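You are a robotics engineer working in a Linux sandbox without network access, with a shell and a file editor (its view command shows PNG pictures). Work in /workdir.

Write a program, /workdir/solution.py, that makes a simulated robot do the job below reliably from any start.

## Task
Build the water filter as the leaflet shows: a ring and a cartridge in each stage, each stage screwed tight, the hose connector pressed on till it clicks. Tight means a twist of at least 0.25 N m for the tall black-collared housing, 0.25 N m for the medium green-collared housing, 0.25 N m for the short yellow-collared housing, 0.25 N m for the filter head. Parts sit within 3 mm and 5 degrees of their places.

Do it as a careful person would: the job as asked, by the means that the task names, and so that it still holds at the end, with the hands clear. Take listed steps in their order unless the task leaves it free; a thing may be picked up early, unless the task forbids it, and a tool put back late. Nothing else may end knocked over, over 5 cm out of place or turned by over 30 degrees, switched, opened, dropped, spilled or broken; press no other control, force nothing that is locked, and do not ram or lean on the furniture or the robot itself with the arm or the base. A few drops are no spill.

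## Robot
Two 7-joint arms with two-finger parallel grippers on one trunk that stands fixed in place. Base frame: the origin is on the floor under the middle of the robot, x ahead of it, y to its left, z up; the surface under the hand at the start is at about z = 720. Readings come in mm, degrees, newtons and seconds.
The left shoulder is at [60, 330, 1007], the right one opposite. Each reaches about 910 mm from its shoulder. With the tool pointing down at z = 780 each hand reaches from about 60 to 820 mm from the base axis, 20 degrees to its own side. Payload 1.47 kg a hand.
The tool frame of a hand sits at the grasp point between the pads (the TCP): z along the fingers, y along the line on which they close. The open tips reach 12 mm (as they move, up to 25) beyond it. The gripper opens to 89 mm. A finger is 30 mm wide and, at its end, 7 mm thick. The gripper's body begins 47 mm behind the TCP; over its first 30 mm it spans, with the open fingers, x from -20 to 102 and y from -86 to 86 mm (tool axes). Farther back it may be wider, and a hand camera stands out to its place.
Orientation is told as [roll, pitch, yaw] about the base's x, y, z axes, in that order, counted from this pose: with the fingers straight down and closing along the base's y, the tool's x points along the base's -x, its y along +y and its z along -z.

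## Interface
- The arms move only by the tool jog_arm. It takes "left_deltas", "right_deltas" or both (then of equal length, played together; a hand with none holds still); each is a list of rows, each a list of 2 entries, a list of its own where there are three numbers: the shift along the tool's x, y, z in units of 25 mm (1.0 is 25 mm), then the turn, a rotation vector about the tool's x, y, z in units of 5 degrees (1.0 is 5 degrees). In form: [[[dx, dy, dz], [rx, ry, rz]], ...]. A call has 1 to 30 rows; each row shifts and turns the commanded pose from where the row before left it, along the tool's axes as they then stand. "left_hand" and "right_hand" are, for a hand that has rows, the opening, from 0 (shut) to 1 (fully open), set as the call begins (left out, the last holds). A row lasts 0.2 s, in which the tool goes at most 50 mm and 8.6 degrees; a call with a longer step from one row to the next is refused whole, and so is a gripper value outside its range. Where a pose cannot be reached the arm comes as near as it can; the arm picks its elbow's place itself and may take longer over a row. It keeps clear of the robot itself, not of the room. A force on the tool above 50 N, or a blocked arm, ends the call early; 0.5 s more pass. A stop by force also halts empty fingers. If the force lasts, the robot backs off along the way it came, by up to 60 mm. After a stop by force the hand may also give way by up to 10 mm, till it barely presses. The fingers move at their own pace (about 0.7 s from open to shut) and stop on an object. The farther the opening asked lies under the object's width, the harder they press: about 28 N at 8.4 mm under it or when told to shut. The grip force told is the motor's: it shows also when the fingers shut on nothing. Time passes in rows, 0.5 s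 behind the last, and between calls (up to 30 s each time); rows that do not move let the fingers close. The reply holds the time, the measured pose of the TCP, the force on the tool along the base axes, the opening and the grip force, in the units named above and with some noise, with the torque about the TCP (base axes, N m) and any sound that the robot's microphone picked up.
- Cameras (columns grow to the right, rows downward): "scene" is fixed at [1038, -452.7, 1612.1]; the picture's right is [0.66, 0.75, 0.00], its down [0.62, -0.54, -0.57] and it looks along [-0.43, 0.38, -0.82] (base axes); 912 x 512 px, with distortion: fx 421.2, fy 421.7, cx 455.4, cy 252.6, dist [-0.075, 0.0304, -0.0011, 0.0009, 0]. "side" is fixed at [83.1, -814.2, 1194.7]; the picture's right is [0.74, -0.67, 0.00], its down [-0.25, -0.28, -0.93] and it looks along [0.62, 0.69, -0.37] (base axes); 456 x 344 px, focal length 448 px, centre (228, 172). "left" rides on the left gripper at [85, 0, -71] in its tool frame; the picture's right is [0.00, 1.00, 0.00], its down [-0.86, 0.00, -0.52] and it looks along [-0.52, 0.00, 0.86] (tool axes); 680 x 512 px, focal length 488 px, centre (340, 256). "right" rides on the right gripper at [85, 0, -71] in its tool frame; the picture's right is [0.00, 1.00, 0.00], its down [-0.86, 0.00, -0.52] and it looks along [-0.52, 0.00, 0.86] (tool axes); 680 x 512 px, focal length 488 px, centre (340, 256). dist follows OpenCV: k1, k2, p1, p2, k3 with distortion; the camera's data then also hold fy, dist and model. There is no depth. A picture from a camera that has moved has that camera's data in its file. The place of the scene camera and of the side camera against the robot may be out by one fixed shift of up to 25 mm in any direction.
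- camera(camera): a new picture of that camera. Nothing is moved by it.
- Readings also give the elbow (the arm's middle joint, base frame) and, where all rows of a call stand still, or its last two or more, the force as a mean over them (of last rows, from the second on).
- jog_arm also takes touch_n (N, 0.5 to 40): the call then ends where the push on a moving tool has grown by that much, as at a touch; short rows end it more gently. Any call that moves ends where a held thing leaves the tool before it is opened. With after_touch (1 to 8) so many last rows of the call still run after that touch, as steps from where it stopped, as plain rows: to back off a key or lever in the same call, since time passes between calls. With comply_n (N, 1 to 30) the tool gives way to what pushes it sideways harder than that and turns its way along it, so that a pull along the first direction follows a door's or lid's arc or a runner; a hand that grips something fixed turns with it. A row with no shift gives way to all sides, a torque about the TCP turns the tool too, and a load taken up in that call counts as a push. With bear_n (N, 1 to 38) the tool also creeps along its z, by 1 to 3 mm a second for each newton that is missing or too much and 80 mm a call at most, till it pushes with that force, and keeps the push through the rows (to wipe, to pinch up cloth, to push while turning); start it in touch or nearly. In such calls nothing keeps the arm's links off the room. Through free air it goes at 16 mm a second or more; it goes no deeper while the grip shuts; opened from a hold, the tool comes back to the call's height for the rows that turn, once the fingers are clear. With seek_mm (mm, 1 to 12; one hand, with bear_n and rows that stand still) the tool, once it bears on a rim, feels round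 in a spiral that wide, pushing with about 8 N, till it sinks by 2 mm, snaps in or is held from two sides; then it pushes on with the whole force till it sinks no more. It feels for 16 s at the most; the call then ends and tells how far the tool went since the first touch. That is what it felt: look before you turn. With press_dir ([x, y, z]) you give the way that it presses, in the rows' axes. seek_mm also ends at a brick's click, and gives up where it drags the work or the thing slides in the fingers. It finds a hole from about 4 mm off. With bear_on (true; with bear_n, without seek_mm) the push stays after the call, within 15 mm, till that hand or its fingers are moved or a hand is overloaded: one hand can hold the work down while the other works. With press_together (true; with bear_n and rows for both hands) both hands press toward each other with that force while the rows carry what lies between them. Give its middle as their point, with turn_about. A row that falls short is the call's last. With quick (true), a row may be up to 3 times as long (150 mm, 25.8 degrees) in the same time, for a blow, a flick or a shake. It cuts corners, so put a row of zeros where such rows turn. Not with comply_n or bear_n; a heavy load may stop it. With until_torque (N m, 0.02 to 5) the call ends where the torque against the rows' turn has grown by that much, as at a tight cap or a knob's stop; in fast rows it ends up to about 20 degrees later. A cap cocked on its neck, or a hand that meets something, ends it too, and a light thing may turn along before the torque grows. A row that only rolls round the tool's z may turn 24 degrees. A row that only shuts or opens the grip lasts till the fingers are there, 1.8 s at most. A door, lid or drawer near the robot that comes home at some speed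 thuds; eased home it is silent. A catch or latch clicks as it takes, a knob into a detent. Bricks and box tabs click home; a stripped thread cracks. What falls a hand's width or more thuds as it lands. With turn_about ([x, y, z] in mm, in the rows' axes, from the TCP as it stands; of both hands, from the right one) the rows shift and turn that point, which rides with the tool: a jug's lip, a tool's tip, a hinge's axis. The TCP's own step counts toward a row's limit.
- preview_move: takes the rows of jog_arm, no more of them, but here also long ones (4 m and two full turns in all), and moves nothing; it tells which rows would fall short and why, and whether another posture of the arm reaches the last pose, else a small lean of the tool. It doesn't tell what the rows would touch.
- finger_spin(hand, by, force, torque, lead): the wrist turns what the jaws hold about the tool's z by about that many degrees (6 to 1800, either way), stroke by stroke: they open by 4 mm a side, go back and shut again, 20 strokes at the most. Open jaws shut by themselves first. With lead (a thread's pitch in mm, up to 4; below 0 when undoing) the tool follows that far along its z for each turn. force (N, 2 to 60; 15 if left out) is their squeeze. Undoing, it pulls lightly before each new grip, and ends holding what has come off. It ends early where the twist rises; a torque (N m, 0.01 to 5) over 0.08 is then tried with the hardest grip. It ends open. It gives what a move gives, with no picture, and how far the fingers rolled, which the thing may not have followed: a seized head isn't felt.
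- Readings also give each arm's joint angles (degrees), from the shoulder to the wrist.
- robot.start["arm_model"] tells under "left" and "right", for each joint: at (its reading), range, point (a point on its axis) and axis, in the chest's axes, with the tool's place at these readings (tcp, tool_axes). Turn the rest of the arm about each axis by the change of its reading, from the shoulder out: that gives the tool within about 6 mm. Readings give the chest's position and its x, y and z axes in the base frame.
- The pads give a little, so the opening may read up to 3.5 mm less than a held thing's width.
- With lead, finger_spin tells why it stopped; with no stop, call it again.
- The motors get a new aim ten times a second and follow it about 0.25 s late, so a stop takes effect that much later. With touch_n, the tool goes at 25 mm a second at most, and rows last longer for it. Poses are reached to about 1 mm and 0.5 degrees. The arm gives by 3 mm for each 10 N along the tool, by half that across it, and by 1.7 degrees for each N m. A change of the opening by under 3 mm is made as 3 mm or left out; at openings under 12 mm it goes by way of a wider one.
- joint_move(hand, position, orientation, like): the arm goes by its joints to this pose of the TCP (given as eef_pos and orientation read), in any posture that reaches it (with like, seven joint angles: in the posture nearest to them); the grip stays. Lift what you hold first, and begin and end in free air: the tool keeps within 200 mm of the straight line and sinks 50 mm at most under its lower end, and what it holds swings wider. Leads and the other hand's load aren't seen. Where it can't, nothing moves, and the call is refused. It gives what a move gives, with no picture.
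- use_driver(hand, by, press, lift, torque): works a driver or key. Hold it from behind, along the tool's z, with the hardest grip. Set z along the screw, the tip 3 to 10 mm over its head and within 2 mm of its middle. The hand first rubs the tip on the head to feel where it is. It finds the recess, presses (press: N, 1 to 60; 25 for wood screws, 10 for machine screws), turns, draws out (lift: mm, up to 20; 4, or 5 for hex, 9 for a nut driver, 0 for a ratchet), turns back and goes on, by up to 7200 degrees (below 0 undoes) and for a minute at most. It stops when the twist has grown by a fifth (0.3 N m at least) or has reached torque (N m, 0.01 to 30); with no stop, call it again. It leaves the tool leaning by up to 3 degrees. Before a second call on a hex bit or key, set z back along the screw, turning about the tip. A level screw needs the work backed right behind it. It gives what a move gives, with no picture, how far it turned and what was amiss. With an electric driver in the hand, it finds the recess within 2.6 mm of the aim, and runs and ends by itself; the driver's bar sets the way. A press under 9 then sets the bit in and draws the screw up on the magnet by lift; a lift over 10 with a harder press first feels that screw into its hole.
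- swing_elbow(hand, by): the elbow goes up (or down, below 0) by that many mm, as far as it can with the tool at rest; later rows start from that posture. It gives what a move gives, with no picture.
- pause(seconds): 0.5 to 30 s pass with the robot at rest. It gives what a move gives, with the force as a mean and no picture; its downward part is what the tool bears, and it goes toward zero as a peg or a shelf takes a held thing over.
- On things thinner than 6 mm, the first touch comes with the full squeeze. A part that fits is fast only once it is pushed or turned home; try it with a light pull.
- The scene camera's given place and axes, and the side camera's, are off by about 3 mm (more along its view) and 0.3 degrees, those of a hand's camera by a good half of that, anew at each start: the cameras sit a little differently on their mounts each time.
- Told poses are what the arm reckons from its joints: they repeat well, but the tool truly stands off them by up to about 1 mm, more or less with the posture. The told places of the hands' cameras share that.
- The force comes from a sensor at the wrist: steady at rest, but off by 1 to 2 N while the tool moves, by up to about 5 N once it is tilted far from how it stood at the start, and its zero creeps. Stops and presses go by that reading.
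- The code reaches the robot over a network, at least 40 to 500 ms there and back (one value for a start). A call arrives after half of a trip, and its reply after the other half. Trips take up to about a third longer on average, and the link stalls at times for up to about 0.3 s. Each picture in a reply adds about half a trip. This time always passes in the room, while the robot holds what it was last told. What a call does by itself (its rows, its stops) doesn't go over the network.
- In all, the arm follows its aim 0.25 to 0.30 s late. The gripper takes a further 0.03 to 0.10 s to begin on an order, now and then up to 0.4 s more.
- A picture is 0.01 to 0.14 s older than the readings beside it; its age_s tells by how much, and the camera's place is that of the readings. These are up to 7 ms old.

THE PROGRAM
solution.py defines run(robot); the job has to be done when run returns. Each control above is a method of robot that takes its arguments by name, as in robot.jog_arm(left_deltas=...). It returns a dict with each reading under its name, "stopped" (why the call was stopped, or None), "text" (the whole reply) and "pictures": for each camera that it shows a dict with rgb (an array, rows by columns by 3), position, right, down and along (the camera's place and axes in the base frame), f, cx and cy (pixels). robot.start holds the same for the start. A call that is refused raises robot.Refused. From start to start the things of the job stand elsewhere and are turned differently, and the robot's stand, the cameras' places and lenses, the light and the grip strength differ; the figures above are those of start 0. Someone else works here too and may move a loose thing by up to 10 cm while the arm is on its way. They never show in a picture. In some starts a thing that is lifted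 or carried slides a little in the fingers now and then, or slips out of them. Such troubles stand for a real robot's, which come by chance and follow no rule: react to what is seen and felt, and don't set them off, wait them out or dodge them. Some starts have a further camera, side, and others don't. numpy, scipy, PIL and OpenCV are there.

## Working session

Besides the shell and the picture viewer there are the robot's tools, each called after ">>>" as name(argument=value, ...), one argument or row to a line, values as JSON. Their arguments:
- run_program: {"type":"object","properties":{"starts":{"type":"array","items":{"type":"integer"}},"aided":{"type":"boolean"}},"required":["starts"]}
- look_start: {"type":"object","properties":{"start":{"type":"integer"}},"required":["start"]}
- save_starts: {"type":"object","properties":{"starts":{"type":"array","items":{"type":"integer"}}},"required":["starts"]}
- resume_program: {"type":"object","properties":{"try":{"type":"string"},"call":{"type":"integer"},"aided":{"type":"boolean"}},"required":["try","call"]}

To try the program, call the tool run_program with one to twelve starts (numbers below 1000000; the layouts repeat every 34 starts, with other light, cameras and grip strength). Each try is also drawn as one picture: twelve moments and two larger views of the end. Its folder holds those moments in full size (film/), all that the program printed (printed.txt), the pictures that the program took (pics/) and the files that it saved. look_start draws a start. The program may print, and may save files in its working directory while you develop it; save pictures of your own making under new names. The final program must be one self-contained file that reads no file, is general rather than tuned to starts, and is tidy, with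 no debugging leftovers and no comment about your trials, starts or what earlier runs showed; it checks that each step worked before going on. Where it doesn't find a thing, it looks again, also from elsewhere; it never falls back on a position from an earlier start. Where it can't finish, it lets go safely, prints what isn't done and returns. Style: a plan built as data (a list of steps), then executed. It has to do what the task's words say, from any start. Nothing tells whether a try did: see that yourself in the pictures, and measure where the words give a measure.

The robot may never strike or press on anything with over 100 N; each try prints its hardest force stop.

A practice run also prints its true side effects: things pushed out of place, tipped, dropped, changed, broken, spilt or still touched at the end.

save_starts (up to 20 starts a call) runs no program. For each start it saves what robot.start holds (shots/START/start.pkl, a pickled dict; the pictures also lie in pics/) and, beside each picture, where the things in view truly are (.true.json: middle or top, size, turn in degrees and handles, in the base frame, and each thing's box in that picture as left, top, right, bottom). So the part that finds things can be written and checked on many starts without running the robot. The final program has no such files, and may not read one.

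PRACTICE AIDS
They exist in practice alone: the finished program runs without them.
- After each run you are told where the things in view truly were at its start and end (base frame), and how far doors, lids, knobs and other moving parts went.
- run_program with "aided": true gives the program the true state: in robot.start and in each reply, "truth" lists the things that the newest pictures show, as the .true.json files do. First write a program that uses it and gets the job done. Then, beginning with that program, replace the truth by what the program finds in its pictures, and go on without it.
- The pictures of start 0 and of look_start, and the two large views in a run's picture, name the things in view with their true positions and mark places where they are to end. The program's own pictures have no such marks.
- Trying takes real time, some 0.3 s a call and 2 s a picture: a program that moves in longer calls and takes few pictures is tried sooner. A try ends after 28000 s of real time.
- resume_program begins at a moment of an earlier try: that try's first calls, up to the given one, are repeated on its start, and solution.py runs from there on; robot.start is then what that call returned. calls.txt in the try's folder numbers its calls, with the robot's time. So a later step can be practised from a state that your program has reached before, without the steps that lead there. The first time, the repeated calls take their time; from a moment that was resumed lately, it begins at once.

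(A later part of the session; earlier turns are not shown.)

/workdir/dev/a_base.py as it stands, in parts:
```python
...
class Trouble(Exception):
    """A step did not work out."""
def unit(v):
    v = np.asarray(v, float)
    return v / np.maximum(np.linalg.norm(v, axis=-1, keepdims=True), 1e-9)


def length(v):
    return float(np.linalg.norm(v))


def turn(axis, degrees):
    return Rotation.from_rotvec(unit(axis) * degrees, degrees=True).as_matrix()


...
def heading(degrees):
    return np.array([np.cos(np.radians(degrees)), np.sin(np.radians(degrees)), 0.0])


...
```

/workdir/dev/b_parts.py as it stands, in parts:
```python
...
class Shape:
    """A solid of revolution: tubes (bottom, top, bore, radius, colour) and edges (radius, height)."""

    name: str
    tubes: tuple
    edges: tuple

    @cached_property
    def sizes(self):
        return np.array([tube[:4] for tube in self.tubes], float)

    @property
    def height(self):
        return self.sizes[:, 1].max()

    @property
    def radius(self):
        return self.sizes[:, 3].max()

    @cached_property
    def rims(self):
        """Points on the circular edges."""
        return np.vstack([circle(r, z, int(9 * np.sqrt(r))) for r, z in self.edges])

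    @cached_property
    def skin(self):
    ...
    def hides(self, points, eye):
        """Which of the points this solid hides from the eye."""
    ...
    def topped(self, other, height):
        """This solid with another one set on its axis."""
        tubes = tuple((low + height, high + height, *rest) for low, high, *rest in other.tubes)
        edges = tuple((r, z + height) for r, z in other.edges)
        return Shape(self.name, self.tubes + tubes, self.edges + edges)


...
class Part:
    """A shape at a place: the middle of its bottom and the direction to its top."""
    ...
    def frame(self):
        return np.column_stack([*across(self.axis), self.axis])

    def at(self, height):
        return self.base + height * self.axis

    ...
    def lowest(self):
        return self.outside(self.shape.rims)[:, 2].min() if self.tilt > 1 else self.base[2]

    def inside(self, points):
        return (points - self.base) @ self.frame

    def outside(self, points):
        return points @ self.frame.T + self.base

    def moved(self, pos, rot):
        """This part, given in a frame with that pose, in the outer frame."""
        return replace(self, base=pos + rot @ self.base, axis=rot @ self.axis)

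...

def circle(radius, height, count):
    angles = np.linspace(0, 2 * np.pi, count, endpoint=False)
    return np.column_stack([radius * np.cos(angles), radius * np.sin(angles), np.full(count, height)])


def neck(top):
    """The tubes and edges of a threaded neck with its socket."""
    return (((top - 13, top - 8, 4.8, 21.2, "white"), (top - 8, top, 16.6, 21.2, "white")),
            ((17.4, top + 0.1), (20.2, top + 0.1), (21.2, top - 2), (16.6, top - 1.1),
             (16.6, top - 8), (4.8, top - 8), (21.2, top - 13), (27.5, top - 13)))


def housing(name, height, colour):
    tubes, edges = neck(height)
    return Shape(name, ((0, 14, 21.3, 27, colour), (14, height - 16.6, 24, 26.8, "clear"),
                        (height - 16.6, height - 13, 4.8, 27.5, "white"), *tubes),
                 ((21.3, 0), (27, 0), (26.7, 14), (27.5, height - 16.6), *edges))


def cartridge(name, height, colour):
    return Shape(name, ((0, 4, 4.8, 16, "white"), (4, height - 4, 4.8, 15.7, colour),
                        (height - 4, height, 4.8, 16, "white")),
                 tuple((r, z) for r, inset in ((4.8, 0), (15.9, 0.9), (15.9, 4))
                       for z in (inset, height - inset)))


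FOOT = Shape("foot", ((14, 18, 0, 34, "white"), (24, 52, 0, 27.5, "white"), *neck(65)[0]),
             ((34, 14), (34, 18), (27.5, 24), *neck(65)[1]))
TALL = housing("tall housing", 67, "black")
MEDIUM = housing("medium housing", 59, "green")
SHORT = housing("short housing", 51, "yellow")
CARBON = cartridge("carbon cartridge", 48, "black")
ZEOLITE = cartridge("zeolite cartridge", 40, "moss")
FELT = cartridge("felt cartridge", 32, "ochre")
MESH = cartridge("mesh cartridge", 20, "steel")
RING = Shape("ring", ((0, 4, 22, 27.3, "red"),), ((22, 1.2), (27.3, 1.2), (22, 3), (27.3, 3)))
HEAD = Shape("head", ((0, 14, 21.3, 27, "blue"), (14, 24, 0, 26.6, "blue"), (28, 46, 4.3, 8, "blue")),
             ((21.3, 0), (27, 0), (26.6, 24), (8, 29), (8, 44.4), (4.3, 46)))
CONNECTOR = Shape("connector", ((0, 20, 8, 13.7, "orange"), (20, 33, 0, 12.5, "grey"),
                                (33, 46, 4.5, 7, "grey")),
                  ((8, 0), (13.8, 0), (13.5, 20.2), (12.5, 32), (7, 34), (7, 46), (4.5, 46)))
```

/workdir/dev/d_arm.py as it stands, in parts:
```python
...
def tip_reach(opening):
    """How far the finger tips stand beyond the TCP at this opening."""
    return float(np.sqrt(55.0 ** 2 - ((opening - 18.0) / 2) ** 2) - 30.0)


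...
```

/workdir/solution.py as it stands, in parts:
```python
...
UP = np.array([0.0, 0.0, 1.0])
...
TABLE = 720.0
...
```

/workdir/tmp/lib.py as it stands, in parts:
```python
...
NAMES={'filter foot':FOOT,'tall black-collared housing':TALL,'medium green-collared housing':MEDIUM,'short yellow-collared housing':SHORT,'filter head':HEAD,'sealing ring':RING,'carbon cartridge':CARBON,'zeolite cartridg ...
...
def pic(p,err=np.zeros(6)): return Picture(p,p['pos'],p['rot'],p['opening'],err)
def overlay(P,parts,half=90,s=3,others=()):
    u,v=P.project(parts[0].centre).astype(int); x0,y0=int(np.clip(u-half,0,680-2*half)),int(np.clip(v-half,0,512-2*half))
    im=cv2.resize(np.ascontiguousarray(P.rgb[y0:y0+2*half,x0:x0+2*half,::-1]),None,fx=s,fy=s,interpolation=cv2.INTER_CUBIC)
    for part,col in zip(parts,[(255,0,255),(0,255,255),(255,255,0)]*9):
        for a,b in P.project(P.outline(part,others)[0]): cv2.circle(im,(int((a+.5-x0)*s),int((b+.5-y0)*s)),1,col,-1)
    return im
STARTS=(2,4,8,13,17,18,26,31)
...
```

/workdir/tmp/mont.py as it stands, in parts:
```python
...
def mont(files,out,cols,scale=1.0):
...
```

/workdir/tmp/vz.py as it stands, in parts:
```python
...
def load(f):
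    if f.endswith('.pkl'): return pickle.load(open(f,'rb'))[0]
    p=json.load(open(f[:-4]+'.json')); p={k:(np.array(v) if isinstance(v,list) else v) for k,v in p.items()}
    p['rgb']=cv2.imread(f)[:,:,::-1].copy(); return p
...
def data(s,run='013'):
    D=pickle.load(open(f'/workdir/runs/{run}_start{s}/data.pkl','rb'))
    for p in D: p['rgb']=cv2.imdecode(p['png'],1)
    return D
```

View /workdir/tmp/m.png

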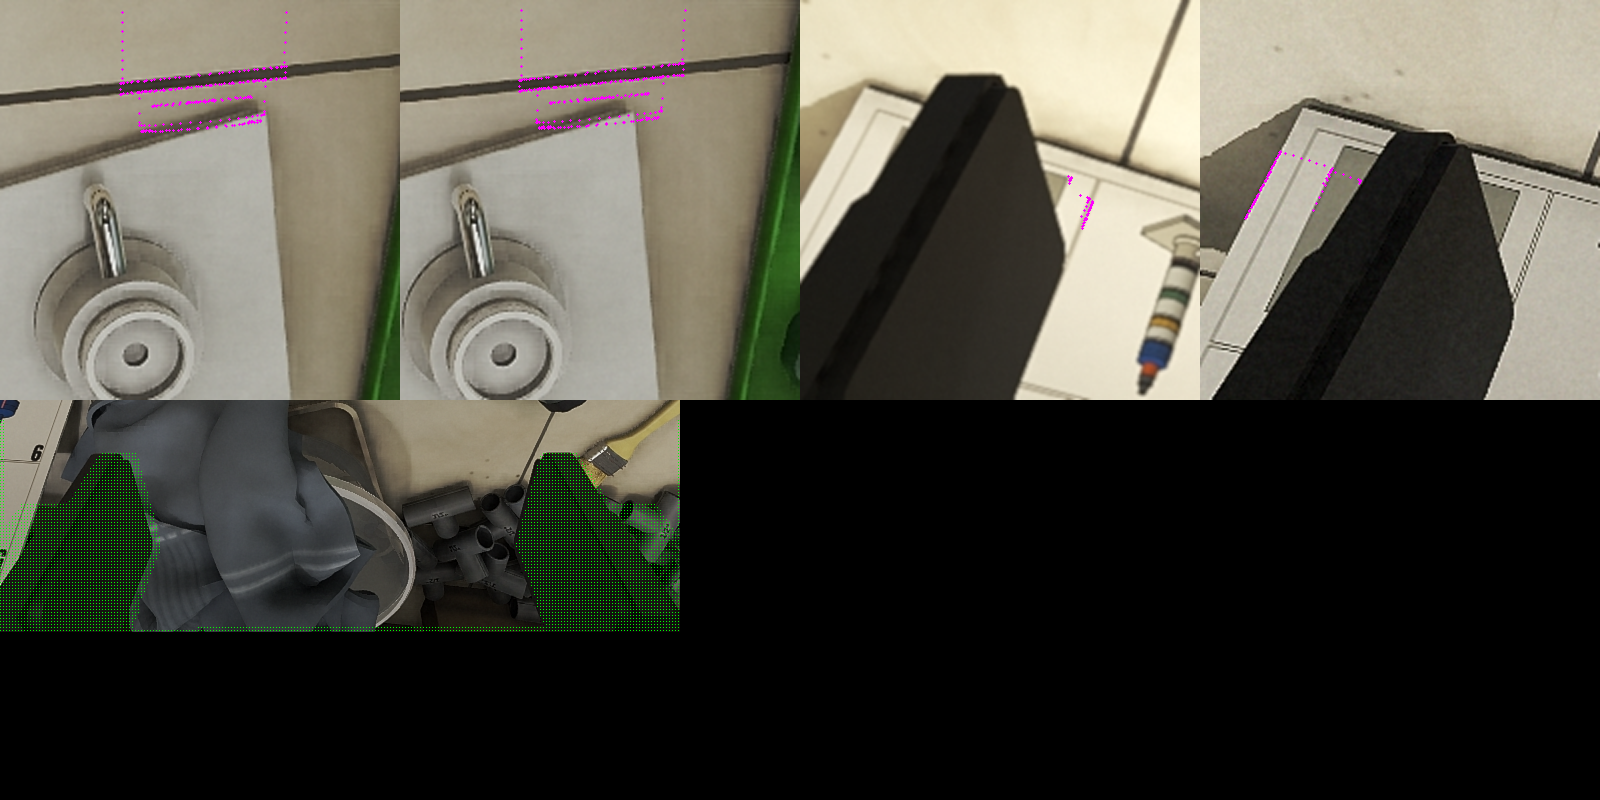

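```bash
cd /workdir; cat > dev/c_vision.py <<'E'
# ------------------------------------------------------------------ vision

CAMERA_MOUNT = np.array([85.0, 0.0, -71.0])
# Ranges of hue, saturation and brightness, the last as a share of the picture's bright level.
COLOURS = {
    "white": ((-60, 300), (0.0, 0.25), (0.4, 9.0)),
    "black": ((-60, 300), (0.0, 1.0), (0.0, 0.22)),
    "grey": ((-60, 300), (0.0, 0.33), (0.15, 0.8)),
    "steel": ((-60, 300), (0.0, 0.45), (0.22, 0.7)),
    "moss": ((48, 170), (0.05, 0.45), (0.15, 0.55)),
    "ochre": ((30, 58), (0.42, 1.0), (0.15, 0.8)),
    "yellow": ((35, 85), (0.55, 1.0), (0.15, 9.0)),
    "green": ((105, 170), (0.2, 1.0), (0.15, 0.8)),
    "blue": ((195, 245), (0.45, 1.0), (0.1, 9.0)),
    "orange": ((10, 32), (0.68, 1.0), (0.2, 9.0)),
    "red": ((-15, 11), (0.5, 1.0), (0.2, 9.0)),
}
FREE, UPRIGHT, LEVEL = np.ones(5), np.array([1.0, 1, 1, 0, 0]), np.array([1.0, 1, 0, 0, 0])
UNSHIFTED = np.zeros((1, 3))


def blur(image, sigma):
    return cv2.GaussianBlur(image, (0, 0), sigma)


def sample(image, pixels):
    return cv2.remap(image, np.asarray(pixels, np.float32), None, cv2.INTER_LINEAR)


def doubled(normals):
    """Unit vectors at twice the angle, which are the same for opposite normals."""
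    x, y = normals.T
    return np.stack([x * x - y * y, 2 * x * y], -1)


def thinned(items, count):
    return items[::int(np.ceil(len(items) / count))]


def finger_boxes(opening):
    """Boxes round the two fingers in the tool frame, each as its lowest and highest corner."""
    tip, inner = tip_reach(opening), opening / 2
    return [np.sort([[-width, side * inner, -50], [width, side * (inner + thickness), tip - back]], 0)
            for side in (-1, 1) for width, thickness, back in ((15, 8, 0), (16, 14, 20))]


class Picture:
    """A picture of a hand camera, with the hand's pose at that moment."""

    def __init__(self, data, pos, rot, opening, error):
        self.data, self.pos, self.rot, self.opening = data, pos, rot, opening
        self.middle = np.array([data["cx"], data["cy"]]) - 0.5
        self.masks = {}
        self.mount(error)

    def mount(self, error):
        """Places the camera, given how far it is shifted and turned on the hand."""
        self.eye = self.pos + self.rot @ (CAMERA_MOUNT + error[:3])
        axes = np.array([self.data[name] for name in ("right", "down", "along")])
        self.axes = axes @ turn(self.rot @ error[3:], length(error[3:])).T

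    @cached_property
    def edges(self):
        """How much of an edge each pixel is, whatever its contrast, as a doubled normal."""
        image = blur(np.sqrt(self.data["rgb"] + np.float32(6)), 0.8)
        gx, gy = cv2.Sobel(image, -1, 1, 0) / 8, cv2.Sobel(image, -1, 0, 1) / 8
        xx, yy, xy = (gx * gx).sum(2), (gy * gy).sum(2), (gx * gy).sum(2)
        size = np.sqrt(xx + yy) + 1e-4
        strength = 2 * np.tanh(size / (blur(size, 3) + 0.12) / 2)
        return np.dstack([xx - yy, 2 * xy]) * (strength / size ** 2)[..., None]

    @cached_property
    def soft_edges(self):
        return blur(self.edges, 1.6)

    @cached_property
    def hsv(self):
        image = blur(self.data["rgb"].astype(np.float32), 0.8)
        hsv = cv2.cvtColor(image / np.percentile(image[::8, ::8].max(2), 90), cv2.COLOR_RGB2HSV)
        hsv[..., 0] = (hsv[..., 0] + 60) % 360 - 60
        return hsv

    def mask(self, colour, margin=0):
        """Where the picture has that colour, or has it within so many pixels."""
        if (colour, margin) not in self.masks:
            low, high = np.transpose(COLOURS[colour])
            mask = cv2.inRange(self.hsv, low, high) // 255
            self.masks[colour, margin] = cv2.dilate(mask, np.ones((2 * margin + 1,) * 2))
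        return self.masks[colour, margin]

    def project(self, points):
        rays = (points - self.eye) @ self.axes.T
        return self.middle + self.data["f"] * rays[..., :2] / np.maximum(rays[..., 2:], 1)

    def read(self, image, points, shifts):
        """The image's values at the points, for each shift of them."""
        rays = (np.float32(self.axes @ (points - self.eye).T)[:, None]
                + np.float32(self.axes @ shifts.T)[..., None])
        columns, rows = rays[:2] * (self.data["f"] / rays[2]) + np.float32(self.middle)[:, None, None]
        return cv2.remap(image, columns, rows, cv2.INTER_NEAREST)

    def frames(self, points, margin=0.985):
        return (np.abs(self.project(points) / self.middle - 1) < margin).all(-1)

    def visible(self, part, local, others):
        """Which of a part's own points are in the frame with nothing known in front of them."""
        points = part.outside(local)
        shown = self.frames(points) & ~part.shape.hides(local, part.inside(self.eye))
        for other in others:
            shown &= ~other.shape.hides(other.inside(points), other.inside(self.eye))
        start, eye = (points - self.pos) @ self.rot, (self.eye - self.pos) @ self.rot
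        for box in finger_boxes(self.opening):
            ends = (box[:, None] - start) / (eye - start + 1e-6)
            shown &= np.maximum(ends.min(0).max(1), 0) > ends.max(0).min(1)
        return shown

    def outline(self, part, others=()):
        """Evenly spread visible edge points of a part, and the edges' normals in the picture."""
        local, directions = part.shape.outline(part.inside(self.eye))
        shown = self.visible(part, local, others)
        points, directions = part.outside(local[shown]), directions[shown] @ part.frame.T
        pixels = self.project(points)
        along = self.project(points + directions) - pixels
        kept = np.sort(np.unique(pixels // 3 @ [1, 1000], return_index=True)[1])
        return points[kept], unit(along[kept])[:, ::-1] * [1, -1]


class EdgeFit:
    """A part's edges in some pictures, and how well they fit as the part is nudged.

    A nudge is a shift along x, y and z, and a lean about the part's two cross axes.
    """

    STEP = 0.5

    def __init__(self, part, pictures, reach, others):
        self.part, self.pivot = part, part.at(0.7 * part.shape.height)
        self.lean = 2 / np.hypot(part.shape.height, part.shape.radius)
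        self.scale = max(p.data["f"] / length(part.centre - p.eye) for p in pictures)
        count = int((1.5 * reach * self.scale + 3) / self.STEP)
        self.offsets = np.arange(-count, count + 1) * self.STEP
        slopes, profiles = [np.zeros((0, 5))], [np.zeros((0, len(self.offsets)), np.float32)]
        for picture in pictures:
            points, normals = picture.outline(part, others)
            if len(points) < 10:
                continue
            pixels = picture.project(points)
            leans = [np.cross(axis, points - self.pivot) * self.lean for axis in part.frame.T[:2]]
            slopes.append(np.column_stack([((picture.project(points + move) - pixels) * normals).sum(1)
                                           for move in (*np.eye(3), *leans)]))
            edges = sample(picture.edges, pixels[:, None] + self.offsets[:, None] * normals[:, None])
            profiles.append(np.float32((edges * doubled(normals)[:, None]).sum(2)))
        self.slopes, self.profiles = np.vstack(slopes), np.vstack(profiles)

    def strengths(self, nudges, sigma=0.01):
        profiles = cv2.GaussianBlur(self.profiles, (0, 1), sigma / self.STEP)
        places = (nudges @ self.slopes.T - self.offsets[0]) / self.STEP + 0.5
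        places = np.clip(places.astype(int), 0, len(self.offsets) - 1)
        return profiles[np.arange(len(profiles)), places].sum(1) / (len(profiles) + 40)

    def climb(self, nudge, freedom):
        """The nearest best nudge: each point is drawn to the edge beside it."""
        pulls, slopes = np.maximum(self.profiles, 0) ** 3, self.slopes * freedom
        for _ in range(6):
            gaps = self.offsets - (self.slopes @ nudge)[:, None]
            weights = pulls * np.exp(-0.5 * (gaps / 1.3) ** 2)
            stiffness = (slopes.T * weights.sum(1)) @ slopes + 2 * np.eye(5)
            nudge = nudge + 1.5 * np.linalg.solve(stiffness, slopes.T @ (weights * gaps).sum(1))
        return nudge

    def best(self, freedom, reach):
        nudge, random = np.zeros(5), np.random.default_rng(0)
        while reach > 0.4:
            trials = nudge + np.vstack([np.zeros(5), random.normal(size=(400, 5)) * freedom * reach / 2])
            nudge = trials[self.strengths(trials, 0.2 * reach * self.scale).argmax()]
            reach /= 2
        nudge = self.climb(nudge, freedom)
        lean = np.degrees(self.part.frame[:, :2] @ nudge[3:] * self.lean)
        rot = turn(lean, length(lean))
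        return Part(self.part.shape, self.pivot + nudge[:3] + rot @ (self.part.base - self.pivot),
                    rot @ self.part.axis, float(self.strengths(nudge[None])[0]))


def colour_match(part, pictures, shifts=UNSHIFTED, others=()):
    """For each shift of the part, how well its colours agree with the pictures: 0.2 to 1."""
    points, colours = part.shape.skin
    hits = {colour: [np.tile([0, 1], (len(shifts), 1))] for colour in COLOURS.keys() & set(colours)}
    for picture in pictures:
        shown = picture.visible(part, points, others)
        for colour in hits.keys() & set(colours[shown]):
            chosen = part.outside(thinned(points[shown & (colours == colour)], 20))
            hits[colour].append(picture.read(picture.mask(colour), chosen, shifts))
    shares = np.array([np.hstack(hit).mean(1) for hit in hits.values()])
    return 0.2 + 0.4 * (shares.min(0) + shares.mean(0))


def edge_match(part, pictures, shifts):
    """For each shift of the part, roughly how well its edges agree with the pictures."""
    total, count = np.zeros(len(shifts)), 40
    for picture in pictures:
        points, normals = picture.outline(part)
        if len(points) > 20:
            chosen = thinned(np.arange(len(points)), 90)
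            edges = picture.read(picture.soft_edges, points[chosen], shifts).reshape(len(shifts), -1)
            total += edges @ np.float32(doubled(normals[chosen]).ravel()) * len(points) / len(chosen)
            count += len(points)
    return total / count


def fit(part, pictures, freedom=FREE, reach=4.0, others=()):
    """The part, moved by up to about reach till its edges lie on those in the pictures."""
    for span in (reach, reach / 2, 0.4):
        edges = EdgeFit(part, pictures, span, others)
        if not len(edges.slopes):
            return replace(part, score=0.0)
        part = edges.best(freedom, span)
    return replace(part, score=part.score * float(colour_match(part, pictures, others=others)[0]))


def sweep(stances, pictures, area, count):
    """The likeliest places in an area for a part that rests in one of the stances."""
    step, tile, shape = 3.0, 24, stances[0].shape
    grid = np.stack(np.meshgrid(*(np.arange(*ends, step) for ends in area), [0], indexing="ij"), -1)[:, :, 0]
    scores = np.zeros((len(stances), *grid.shape[:2]))
    for i, j in product(range(0, grid.shape[0], tile), range(0, grid.shape[1], tile)):
        window = np.s_[i:i + tile, j:j + tile]
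        middle = grid[window].mean((0, 1))
        shifts, centre = (grid[window] - middle).reshape(-1, 3), middle + stances[0].centre
        views = [p for p in pictures if p.frames(centre, 1.1)]
        if not any(p.read(p.mask(shape.colour, 24), centre[None], shifts).any() for p in views):
            continue
        for stance, score in zip(stances, scores):
            part = replace(stance, base=stance.base + middle)
            match = edge_match(part, views, shifts) * colour_match(part, views, shifts)
            score[window] = match.reshape(score[window].shape)
    best = scores.max(0)
    peaks = np.argwhere((best == maximum_filter(best, 5)) & (best > 0.08))
    for i, j in peaks[np.argsort(-best[tuple(peaks.T)])[:count]]:
        stance = stances[scores[:, i, j].argmax()]
        yield replace(stance, base=stance.base + grid[i, j], score=best[i, j])


E
python3 - <<'E'
s=open('dev/b_parts.py').read()
s=s.replace('''    @cached_property
    def rims(''','''    @property
    def colour(self):
        """The colour that tells it from its surroundings."""
        return next((tube[4] for tube in self.tubes if tube[4] != "white"), "white")

    @cached_property
    def rims(''')
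s=s.replace('''def circle(''','''def resting(shape, axis, floor):
    """A part over the origin with its lowest point at the floor's height."""
    part = Part(shape, -axis * shape.height / 2, axis)
    return replace(part, base=part.base + UP * (floor - part.lowest))


def circle(''')
open('dev/b_parts.py','w').write(s)
E
sed -i "s/P.rgb\[/P.data['rgb'][/" tmp/lib.py
cat > tmp/a.py <<'E'
from lib import *
AREA=((470,900),(-440,500))
for run,s in [('014',20),('014',5),('013',13),('013',17),('013',18),('013',8)]:
    D=[p for p in data(s,run) if p['tag']=='survey']; ps=[pic(p) for p in D]
    truth={(t['name'],tuple(t['centre'])):t for p in D for t in p['truth'] if t['name'] in NAMES}.values()
    for sh in (FOOT,TALL,MESH,CONNECTOR):
        ts=[t for t in truth if NAMES[t['name']] is sh]; t0=time.time()
        if not ts: continue
        st=[(UP,737 if sh is RING else 720 if sh is FOOT else 726)] if ts[0]['tilt']<50 else [(heading(h),725) for h in range(0,360,20)]
        cs=list(sweep([resting(sh,*x) for x in st],ps,AREA,12)); t1=time.time(); out=''
        fs=[fit(c,ps,reach=6) for c in cs]
        for i in np.argsort([-f.score for f in fs])[:5 if sh is RING else 3]:
            d=min(length(fs[i].centre-t['centre']) for t in ts)
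            out+=' | #%d %.2f %.2f d%.0f z%.0f t%.0f'%(i,cs[i].score,fs[i].score,d,fs[i].lowest,fs[i].tilt)
        print(s,sh.name[:6],ts[0]['tilt'],'%.1f %.1f'%(t1-t0,time.time()-t1),out)
E
python3 tmp/a.py
```

```text
20 foot 0 0.6 0.4  | #0 0.45 0.70 d4 z716 t0 | #2 0.43 0.67 d268 z720 t2 | #1 0.43 0.56 d160 z716 t1
20 tall h 90 6.7 0.4  | #3 0.15 0.43 d3 z722 t89 | #1 0.16 0.29 d277 z696 t86 | #5 0.14 0.24 d275 z716 t89
20 mesh c 0 0.3 0.2  | #0 0.42 0.57 d5 z725 t1 | #1 0.24 0.38 d161 z729 t8 | #3 0.19 0.25 d524 z726 t13
20 connec 98 1.5 0.1  | #1 0.15 0.23 d7 z727 t96 | #3 0.12 0.13 d15 z724 t82 | #0 0.16 0.13 d309 z722 t85
5 foot 0 0.6 0.4  | #0 0.58 0.84 d2 z721 t0 | #2 0.39 0.68 d276 z722 t3 | #1 0.42 0.59 d163 z718 t1
5 tall h 90 6.8 0.4  | #0 0.30 0.53 d2 z723 t89 | #1 0.15 0.25 d53 z724 t89 | #11 0.11 0.16 d773 z715 t82
5 mesh c 26 0.3 0.2  | #0 0.45 0.83 d3 z722 t24 | #6 0.16 0.50 d265 z739 t14 | #1 0.22 0.32 d636 z739 t18
5 connec 90 1.5 0.1  | #0 0.20 0.45 d2 z730 t90 | #6 0.08 0.16 d27 z730 t89 | #1 0.14 0.10 d223 z723 t85
13 foot 0 0.4 0.3  | #0 0.47 0.63 d5 z723 t1 | #1 0.39 0.41 d255 z714 t1 | #2 0.25 0.41 d147 z717 t1
13 tall h 90 5.2 0.2  | #0 0.33 0.75 d1 z722 t91 | #6 0.18 0.24 d816 z717 t94 | #5 0.18 0.22 d819 z714 t94
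13 mesh c 25 0.2 0.2  | #0 0.29 0.59 d10 z715 t21 | #1 0.23 0.32 d603 z717 t15 | #4 0.15 0.21 d229 z726 t10
13 connec 90 1.0 0.0  | #0 0.15 0.45 d3 z731 t90
17 foot 0 0.4 0.3  | #0 0.48 0.76 d4 z723 t1 | #1 0.41 0.57 d268 z722 t3 | #2 0.36 0.49 d153 z719 t0
17 tall h 90 5.8 0.2  | #0 0.30 0.53 d4 z723 t90 | #1 0.20 0.28 d759 z719 t98 | #3 0.18 0.23 d794 z726 t104
17 mesh c 24 0.2 0.1  | #1 0.27 0.62 d3 z719 t21 | #2 0.20 0.32 d36 z744 t16 | #0 0.28 0.24 d627 z732 t11
17 connec 92 1.0 0.0  | #0 0.15 0.26 d1 z720 t88 | #1 0.13 0.20 d19 z726 t76 | #3 0.09 0.16 d28 z728 t99
18 foot 0 0.4 0.3  | #0 0.58 0.83 d2 z721 t0 | #2 0.24 0.43 d265 z724 t3 | #1 0.29 0.43 d157 z719 t1
18 tall h 0 0.3 0.1  | #0 0.45 0.74 d3 z726 t1 | #2 0.18 0.45 d125 z709 t2 | #1 0.19 0.33 d92 z717 t1
18 mesh c 0 0.2 0.2  | #0 0.39 0.73 d4 z732 t1 | #4 0.15 0.21 d98 z720 t24 | #2 0.19 0.21 d515 z722 t32
18 connec 90 0.7 0.0  | #0 0.24 0.42 d7 z719 t93 | #1 0.09 0.12 d26 z722 t89
8 foot 0 0.4 0.3  | #0 0.54 0.68 d2 z719 t1 | #1 0.36 0.60 d276 z718 t3 | #3 0.27 0.46 d170 z715 t1
8 tall h 0 0.3 0.2  | #0 0.41 0.77 d4 z720 t0 | #1 0.21 0.38 d115 z705 t1 | #2 0.18 0.30 d92 z714 t8
8 mesh c 0 0.2 0.2  | #0 0.46 0.67 d0 z729 t1 | #2 0.27 0.39 d523 z739 t4 | #1 0.30 0.35 d496 z722 t14
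8 connec 76 1.1 0.0  | #0 0.15 0.38 d3 z719 t77
```

```bash
cd /workdir; cat > tmp/a.py <<'E'
from lib import *
errs,bases=pickle.load(open('tmp/cal.pkl','rb'))
ims=[]
for s in STARTS:
  for name,sh in (('hose connector',CONNECTOR),('tall black-collared housing',TALL)):
    D=[p for p in data(s) if p['tag']==name]; ps=[pic(p,errs['013',s,p['side']]) for p in D]
    t=[t for t in D[-1]['truth'] if t['name']==name][0]; c=t['centre']
    if t['tilt']<50: continue
    if s==13 and sh is CONNECTOR or s==4 and sh is TALL: pass
    cs=list(sweep([resting(sh,heading(h),725) for h in range(0,360,20)],ps,((c[0]-36,c[0]+36),(c[1]-36,c[1]+36)),4))
    if not cs: print(s,name,'none'); continue
    f=max((fit(fit(c,ps,reach=6),ps) for c in cs),key=lambda f:f.score); cm=colour_match(f,ps)[0]
    pts,col=sh.skin; o=''
    for m in COLOURS.keys()&set(col):
        x=np.vstack([p.read(p.hsv,f.outside(pts[p.visible(f,pts,())&(col==m)]),UNSHIFTED)[0] for p in ps]); o+=' %s H%s S%s V%s'%(m,np.percentile(x[:,0],[15,85]).round(),np.percentile(x[:,1],[15,85]),np.percentile(x[:,2],[15,85]))
    print(s,name[:4],'%.2f edge %.2f col %.2f'%(f.score,f.score/cm,cm),f.centre-c,'%.1f'%f.tilt,t['tilt'],o)
    ims.append(overlay(ps[1],[f],half=90 if sh is CONNECTOR else 120,s=2 if sh is CONNECTOR else 1.5))
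mont(ims,'tmp/m.png',4)
E
python3 tmp/a.py
```

```text
2 hose 0.64 edge 0.73 col 0.88 [ 1.2  -0.8   0.93] 90.1 90  orange H[22. 25.] S[0.73 0.87] V[0.35 0.67] grey H[ 25. 222.] S[0.03 0.26] V[0.27 0.49]
4 hose 0.62 edge 0.84 col 0.73 [-0.74 -0.91 -0.06] 89.8 90  orange H[22. 26.] S[0.57 0.84] V[0.47 1.02] grey H[ 49. 194.] S[0.06 0.11] V[0.31 0.63]
4 tall black-collared housing none
8 hose 0.46 edge 0.74 col 0.62 [0.23 0.86 0.28] 75.9 76  orange H[19. 25.] S[0.34 0.82] V[0.35 0.99] grey H[ 19. 212.] S[0.08 0.43] V[0.22 0.53]
13 hose 0.66 edge 0.80 col 0.82 [-0.82  0.76  0.14] 89.3 90  orange H[22. 28.] S[0.54 0.85] V[0.44 1.05] grey H[38. 80.] S[0.04 0.24] V[0.19 0.54]
13 tall 0.62 edge 0.90 col 0.69 [-0.13  0.59  0.32] 90.1 90  white H[44. 53.] S[0.13 0.24] V[0.43 0.84] black H[43. 99.] S[0.12 0.61] V[0.16 0.29]
17 hose 0.51 edge 0.73 col 0.69 [-1.21 -0.16  0.04] 91.3 92  orange H[20. 28.] S[0.6  0.84] V[0.66 1.1 ] grey H[ 42. 208.] S[0.04 0.09] V[0.16 0.49]
17 tall 0.61 edge 0.90 col 0.68 [ 2.31  0.37 -0.47] 88.6 90  white H[62. 91.] S[0.03 0.14] V[0.51 0.96] black H[ 68. 131.] S[0.06 0.59] V[0.13 0.32]
18 hose 0.73 edge 0.91 col 0.80 [-1.15  0.38 -0.01] 89.9 90  orange H[21. 25.] S[0.57 0.85] V[0.8  1.06] grey H[ 47. 202.] S[0.03 0.1 ] V[0.19 0.47]
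26 hose 0.48 edge 0.77 col 0.62 [1.33 0.97 0.21] 90.0 90  orange H[20. 24.] S[0.28 0.79] V[0.46 1.01] grey H[121. 209.] S[0.05 0.15] V[0.31 0.55]
26 tall 0.44 edge 0.84 col 0.52 [ 0.06 -0.44  0.74] 89.6 90  white H[ 79. 115.] S[0.01 0.35] V[0.55 0.93] black H[ 49. 184.] S[0.02 0.29] V[0.19 0.39]
31 hose 0.69 edge 0.81 col 0.86 [-0.36 -1.53  0.15] 89.9 90  orange H[22. 26.] S[0.72 0.88] V[0.33 0.95] grey H[ 23. 213.] S[0.05 0.31] V[0.29 0.57]
31 tall 0.42 edge 0.86 col 0.49 [-0.49  0.78  0.48] 89.8 90  white H[ 51. 101.] S[0.08 0.4 ] V[0.26 0.48] black H[33. 78.] S[0.03 0.23] V[0.12 0.29]
```

View /workdir/tmp/m.png

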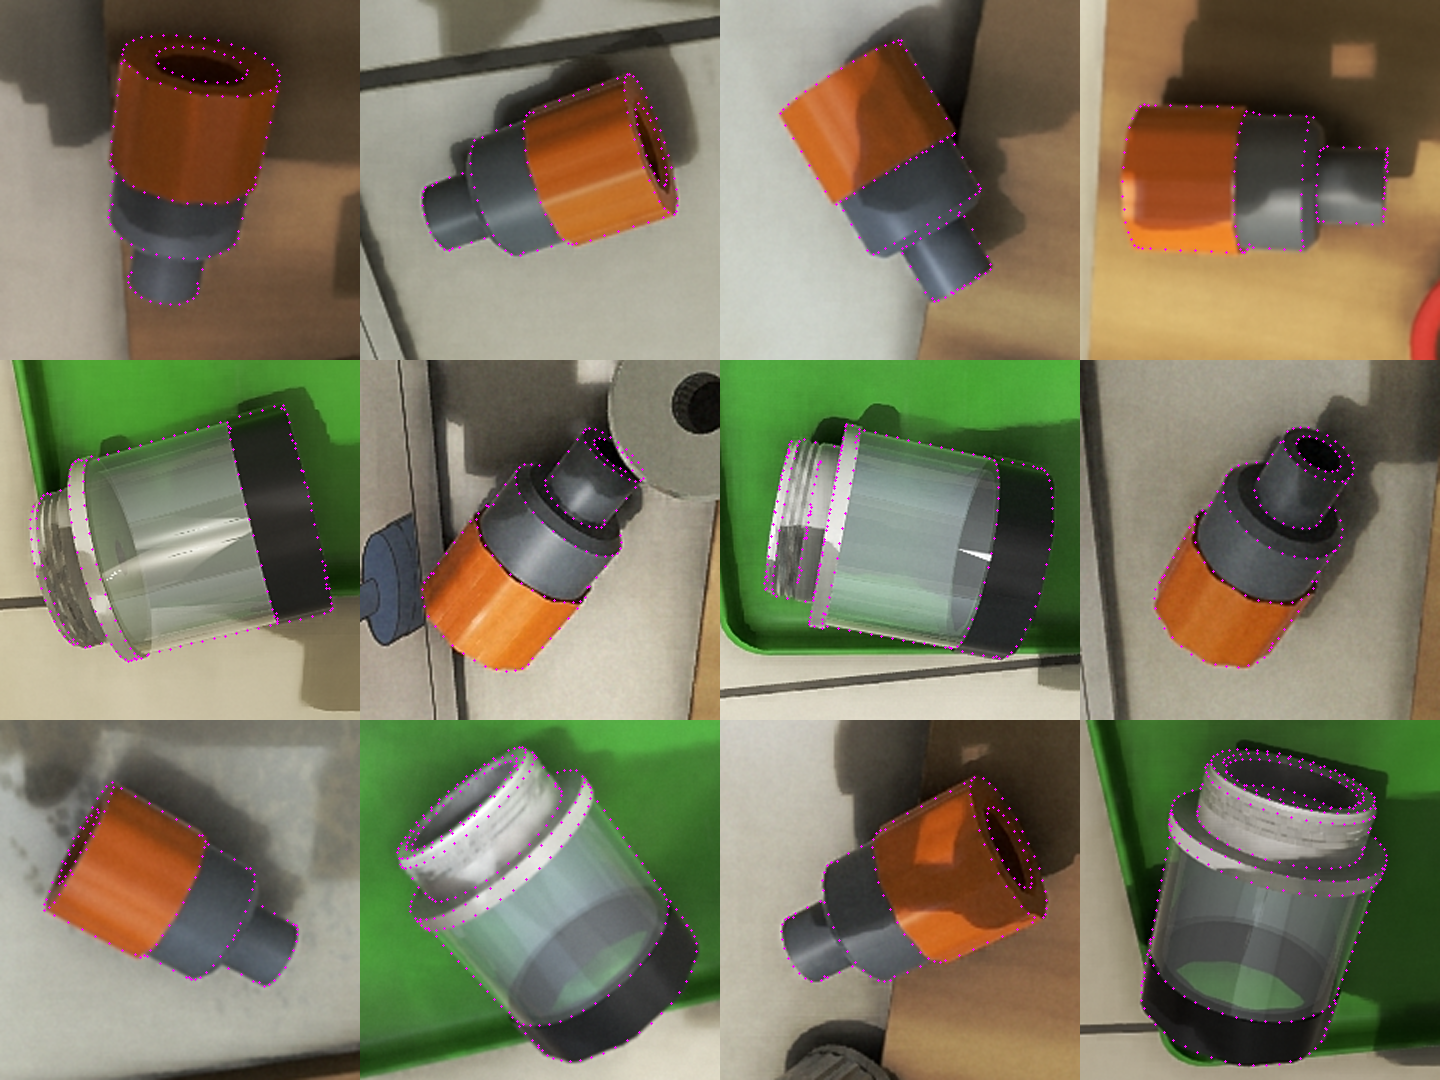

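```bash
cd /workdir; python3 - <<'E'
s=open('dev/b_parts.py').read()
s=s.replace('''    """A solid of revolution: tubes (bottom, top, bore, radius, colour) and edges (radius, height)."""

    name: str
    tubes: tuple
    edges: tuple
''','''    """A solid of revolution.

    tubes: (bottom, top, bore radius, radius, colour) of each section.
    edges: (radius, height) of each circular edge.
    hold: the height of the finger tips and their opening when it is held from above.
    """

    name: str
    tubes: tuple
    edges: tuple = ()
    hold: tuple = ()
''')
a=s.index('    @cached_property\n    def skin'); b=s.index('    def outline')
s=s[:a]+'''    @cached_property
    def skin(self):
        """Points on the faces, with the normal and the colour at each."""
        points, normals, colours = [], [], []
        for bottom, top, bore, radius, colour in self.tubes:
            spots = [(radius, z, 0) for z in np.arange(bottom + 3, top - 2, 8)]
            if radius - bore > 3.5:
                spots += [((bore + radius) / 2, bottom, -1), ((bore + radius) / 2, top, 1)]
            for r, z, facing in spots:
                points.append(circle(r, z, 14))
                normals.append(circle(1 - abs(facing), facing, 14))
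                colours += [colour] * 14
        return np.vstack(points), np.vstack(normals), np.array(colours)

    @cached_property
    def hull(self):
        """Points all over its outside."""
        return np.vstack([circle(radius, z, 24) for bottom, top, _, radius in self.sizes
                          for z in np.linspace(bottom, top, 2 + int((top - bottom) / 12))])

'''+s[b:]
s=s.replace("return Shape(self.name, self.tubes + tubes, self.edges + edges)","return replace(self, tubes=self.tubes + tubes, edges=self.edges + edges)")
s=s.replace('''        return self.outside(self.shape.rims)[:, 2].min() if self.tilt > 1 else self.base[2]
''','''        return self.outside(self.shape.hull)[:, 2].min() if self.tilt > 5 else self.base[2]
''')
s=s.replace('''    def moved(self''','''    def gap(self, points):
        """How far the nearest of the points is from this part; below zero inside it."""
        local, sizes = self.inside(points), self.shape.sizes
        out = np.hypot(local[:, :1], local[:, 1:2]) - sizes[:, 3]
        off = np.maximum(sizes[:, 0] - local[:, 2:], local[:, 2:] - sizes[:, 1])
        return np.where((out > 0) & (off > 0), np.hypot(out, off), np.maximum(out, off)).min()

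    def moved(self''')
s=s.replace("((21.3, 0), (27, 0), (26.7, 14), (27.5, height - 16.6), *edges))","((21.3, 0), (27, 0), (26.7, 14), (27.5, height - 16.6), *edges),\n                 (height - 11.8, 42.4))")
s=s.replace("for z in (inset, height - inset)))","for z in (inset, height - inset)),\n                 (height - 10.5, 32.0))")
s=s[:s.index('FOOT = ')]+'''FOOT = Shape("foot", ((14, 18, 0, 34, "white"), (24, 52, 0, 27.5, "white"), *neck(65)[0]),
             ((34, 14), (34, 18), (27.5, 24), *neck(65)[1]), (53.2, 42.4))
TALL = housing("tall housing", 67, "black")
MEDIUM = housing("medium housing", 59, "green")
SHORT = housing("short housing", 51, "yellow")
CARBON = cartridge("carbon cartridge", 48, "black")
ZEOLITE = cartridge("zeolite cartridge", 40, "moss")
FELT = cartridge("felt cartridge", 32, "ochre")
MESH = cartridge("mesh cartridge", 20, "steel")
RING = Shape("ring", ((0, 4, 22, 27.3, "red"),),
             ((22, 1.2), (27.3, 1.2), (22, 3), (27.3, 3)), (0.0, 10.8))
HEAD = Shape("head", ((0, 14, 21.3, 27, "blue"), (14, 24, 0, 26.6, "blue"), (28, 46, 4.3, 8, "blue")),
             ((21.3, 0), (27, 0), (26.6, 24), (8, 29), (8, 44.4), (4.3, 46)), (14.8, 53.2))
CONNECTOR = Shape("connector", ((0, 20, 8, 13.7, "orange"), (20, 33, 0, 12.5, "grey"),
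                                (33, 46, 4.5, 7, "grey")),
                  ((8, 0), (13.8, 0), (13.5, 20.2), (12.5, 32), (7, 34), (7, 46), (4.5, 46)),
                  (35.0, 14.0))
CARTRIDGES = (CARBON, ZEOLITE, FELT, MESH)
KIT = (FOOT, TALL, MEDIUM, SHORT, HEAD, CONNECTOR, *CARTRIDGES, *[RING] * 4)


'''
open('dev/b_parts.py','w').write(s)
s=open('dev/c_vision.py').read()
s=s.replace('''    points, colours = part.shape.skin
''','''    points, normals, colours = part.shape.skin
''').replace('''        shown = picture.visible(part, points, others)
''','''        facing = (unit(part.inside(picture.eye) - points) * normals).sum(1) > 0.3
        shown = facing & picture.visible(part, points, others)
''')
s=s.replace('"white": ((-60, 300), (0.0, 0.25), (0.4, 9.0))','"white": ((-60, 300), (0.0, 0.3), (0.33, 9.0))').replace("(0.0, 1.0), (0.0, 0.22))","(0.0, 1.0), (0.0, 0.27))").replace("((10, 32), (0.68, 1.0)","((10, 32), (0.66, 1.0)")
s+='''def stances(shape, lying):
    """The ways in which a shape may rest: on an end, or on its side."""
    if shape is FOOT:
        return [] if lying else [resting(shape, UP, TABLE)]
    if shape is RING:
        return [] if lying else [resting(shape, UP, TABLE + rise) for rise in (3, 10, 17)]
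    if not lying:
        return [resting(shape, UP, TABLE + 5)]
    if shape in CARTRIDGES:
        return [resting(shape, heading(yaw), TABLE + 5) for yaw in range(0, 180, 18)]
    return [resting(shape, axis, TABLE + 5) for axis in (-UP, *map(heading, range(0, 360, 18)))]


def fit_leaning(part, pictures, reach=4.0, others=()):
    """The best fit of a part that may lean well away from its guessed direction."""
    guesses = [turn(heading(yaw), 22) @ part.axis for yaw in range(0, 360, 60)]
    guesses = [part] + [Part(part.shape, part.top - axis * part.shape.height, axis) for axis in guesses]
    return max((fit(guess, pictures, FREE, reach, others) for guess in guesses), key=lambda p: p.score)


def identify(shapes, pictures, area, taken=()):
    """The parts of the given shapes that the pictures show in an area, away from those taken."""
    guesses, found = [], []
    for lying in (False, True):
        sure = [part.shape for part in found if part.score > 0.5]
        for shape in dict.fromkeys(shapes):
            if sure.count(shape) < shapes.count(shape) and stances(shape, lying):
                fits = [fit(guess, pictures, FREE, 6.0) for guess in
                        sweep(stances(shape, lying), pictures, area, 6 + 2 * shapes.count(shape))]
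                fits.sort(key=lambda part: -part.score)
                guesses += fits + [fit_leaning(part, pictures) for part in fits[:2] if part.tilt > 5]
        found = []
        for part in sorted(guesses, key=lambda part: -part.score):
            wanted = shapes.count(part.shape) > [other.shape for other in found].count(part.shape)
            apart = all(other.gap(part.centre[None]) > 8 for other in (*found, *taken))
            if wanted and apart and part.score > 0.22 and -14 < part.lowest - TABLE < 28:
                found.append(part)
    return found


def mount_error(foot, pictures):
    """How a camera sits on its hand, from pictures of the standing foot taken from many sides."""
    error, spread = np.zeros(6), np.array([1.8] * 3 + [0.3] * 3 + [50] * 2)
    for reach in (5.0, 1.5):
        rows, misses = [np.diag(1 / spread)], [-np.r_[error, 0, 0] / spread]
        for picture in pictures:
            seen = fit(fit(foot, [picture], LEVEL, reach), [picture], UPRIGHT, 1.0)
            ray = seen.top - picture.eye
            weight = (np.eye(3) - 0.85 * np.outer(unit(ray), unit(ray))) / 0.15 * (seen.score > 0.3)
            turns = np.cross(picture.rot.T, ray).T * np.radians(1)
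            rows.append(weight @ np.hstack([picture.rot, turns, -np.eye(3)[:, :2]]))
            misses.append(weight @ (foot.top - seen.top))
        rows, misses = np.vstack(rows), np.concatenate(misses)
        change = np.linalg.lstsq(rows, misses, rcond=None)[0]
        error, foot = error + change[:6], replace(foot, base=foot.base + [*change[6:], 0])
        for picture in pictures:
            picture.mount(error)
    if np.abs(rows @ change - misses).max() > 6 or sum(row.any() for row in rows[8::3]) < 4:
        raise Trouble("the pictures of the foot do not agree")
    return error


'''
open('dev/c_vision.py','w').write(s)
E
cat > tmp/a.py <<'E'
from lib import *
AREA=((470,900),(-440,500))
for run,s in [('014',s) for s in (6,16,20,5)]+[('013',s) for s in STARTS]:
    D=[p for p in data(s,run) if p['tag']=='survey']; ps=[pic(p) for p in D]
    truth={(t['name'],tuple(t['centre'])):t for p in D for t in p['truth'] if t['name'] in NAMES}.values()
    t0=time.time(); found=identify(KIT,ps,AREA); out=''
    for f in found:
        d,t=min(((length(f.centre-t['centre']),t['tilt']) for t in truth if NAMES[t['name']] is f.shape),default=(-1,-1))
        out+=' %s%.2f'%(f.shape.name[:3],f.score)+(' (d%.0f t%.0f/%d)'%(d,f.tilt,t) if d>6 or abs(f.tilt-t)>5 else '')
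    print(s,len(found),'%.0fs'%(time.time()-t0),out)
E
python3 tmp/a.py
```

```text
6 14 5s  car1.17 zeo1.04 mes0.98 tal0.96 med0.92 rin0.92 rin0.91 rin0.89 sho0.88 rin0.86 foo0.85 fel0.85 con0.81 hea0.76
16 14 6s  car1.00 tal0.95 zeo0.93 med0.91 sho0.91 rin0.85 rin0.84 fel0.83 rin0.81 foo0.80 rin0.80 hea0.71 mes0.71 con0.65
20 14 19s  rin0.91 sho0.90 rin0.89 (d6 t1/0) med0.88 rin0.83 car0.79 zeo0.73 hea0.71 foo0.70 rin0.68 fel0.65 tal0.63 mes0.62 con0.32 (d7 t96/98)
5 14 17s  car1.05 med0.95 sho0.94 zeo0.89 mes0.88 hea0.87 rin0.86 rin0.86 rin0.85 rin0.85 foo0.84 tal0.76 fel0.71 con0.63
2 14 5s  sho0.92 rin0.73 rin0.72 rin0.72 fel0.69 mes0.68 zeo0.68 tal0.67 med0.64 rin0.64 car0.58 hea0.56 foo0.55 con0.48
4 14 11s  car0.86 sho0.83 zeo0.80 rin0.79 rin0.78 rin0.75 hea0.73 mes0.73 med0.71 rin0.70 fel0.69 foo0.67 con0.63 (d8 t89/90) tal0.55
8 14 5s  med0.88 tal0.86 sho0.82 hea0.76 car0.74 (d3 t6/0) rin0.69 foo0.68 rin0.67 fel0.67 zeo0.67 mes0.66 rin0.57 rin0.56 con0.49
13 14 13s  sho0.92 rin0.80 tal0.79 zeo0.77 fel0.77 rin0.76 car0.76 rin0.73 foo0.71 hea0.69 med0.69 rin0.64 mes0.62 (d11 t21/25) con0.54
17 14 16s  car0.91 rin0.86 med0.85 zeo0.84 rin0.81 fel0.80 foo0.78 (d268 t3/0) hea0.78 rin0.71 mes0.65 rin0.64 tal0.63 sho0.31 (d779 t93/0) con0.31
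18 14 5s  zeo0.92 hea0.89 med0.89 sho0.87 tal0.85 foo0.83 fel0.81 car0.80 rin0.79 rin0.77 mes0.72 rin0.66 rin0.56 con0.56 (d7 t93/90)
26 14 12s  sho0.87 rin0.86 rin0.82 zeo0.82 car0.82 hea0.81 fel0.80 rin0.73 rin0.72 med0.72 foo0.60 (d7 t1/0) mes0.58 (d17 t4/0) tal0.54 con0.50
31 14 14s  car0.88 sho0.85 zeo0.76 med0.76 rin0.76 fel0.74 con0.72 foo0.71 rin0.70 hea0.68 rin0.64 rin0.62 mes0.53 tal0.50
```

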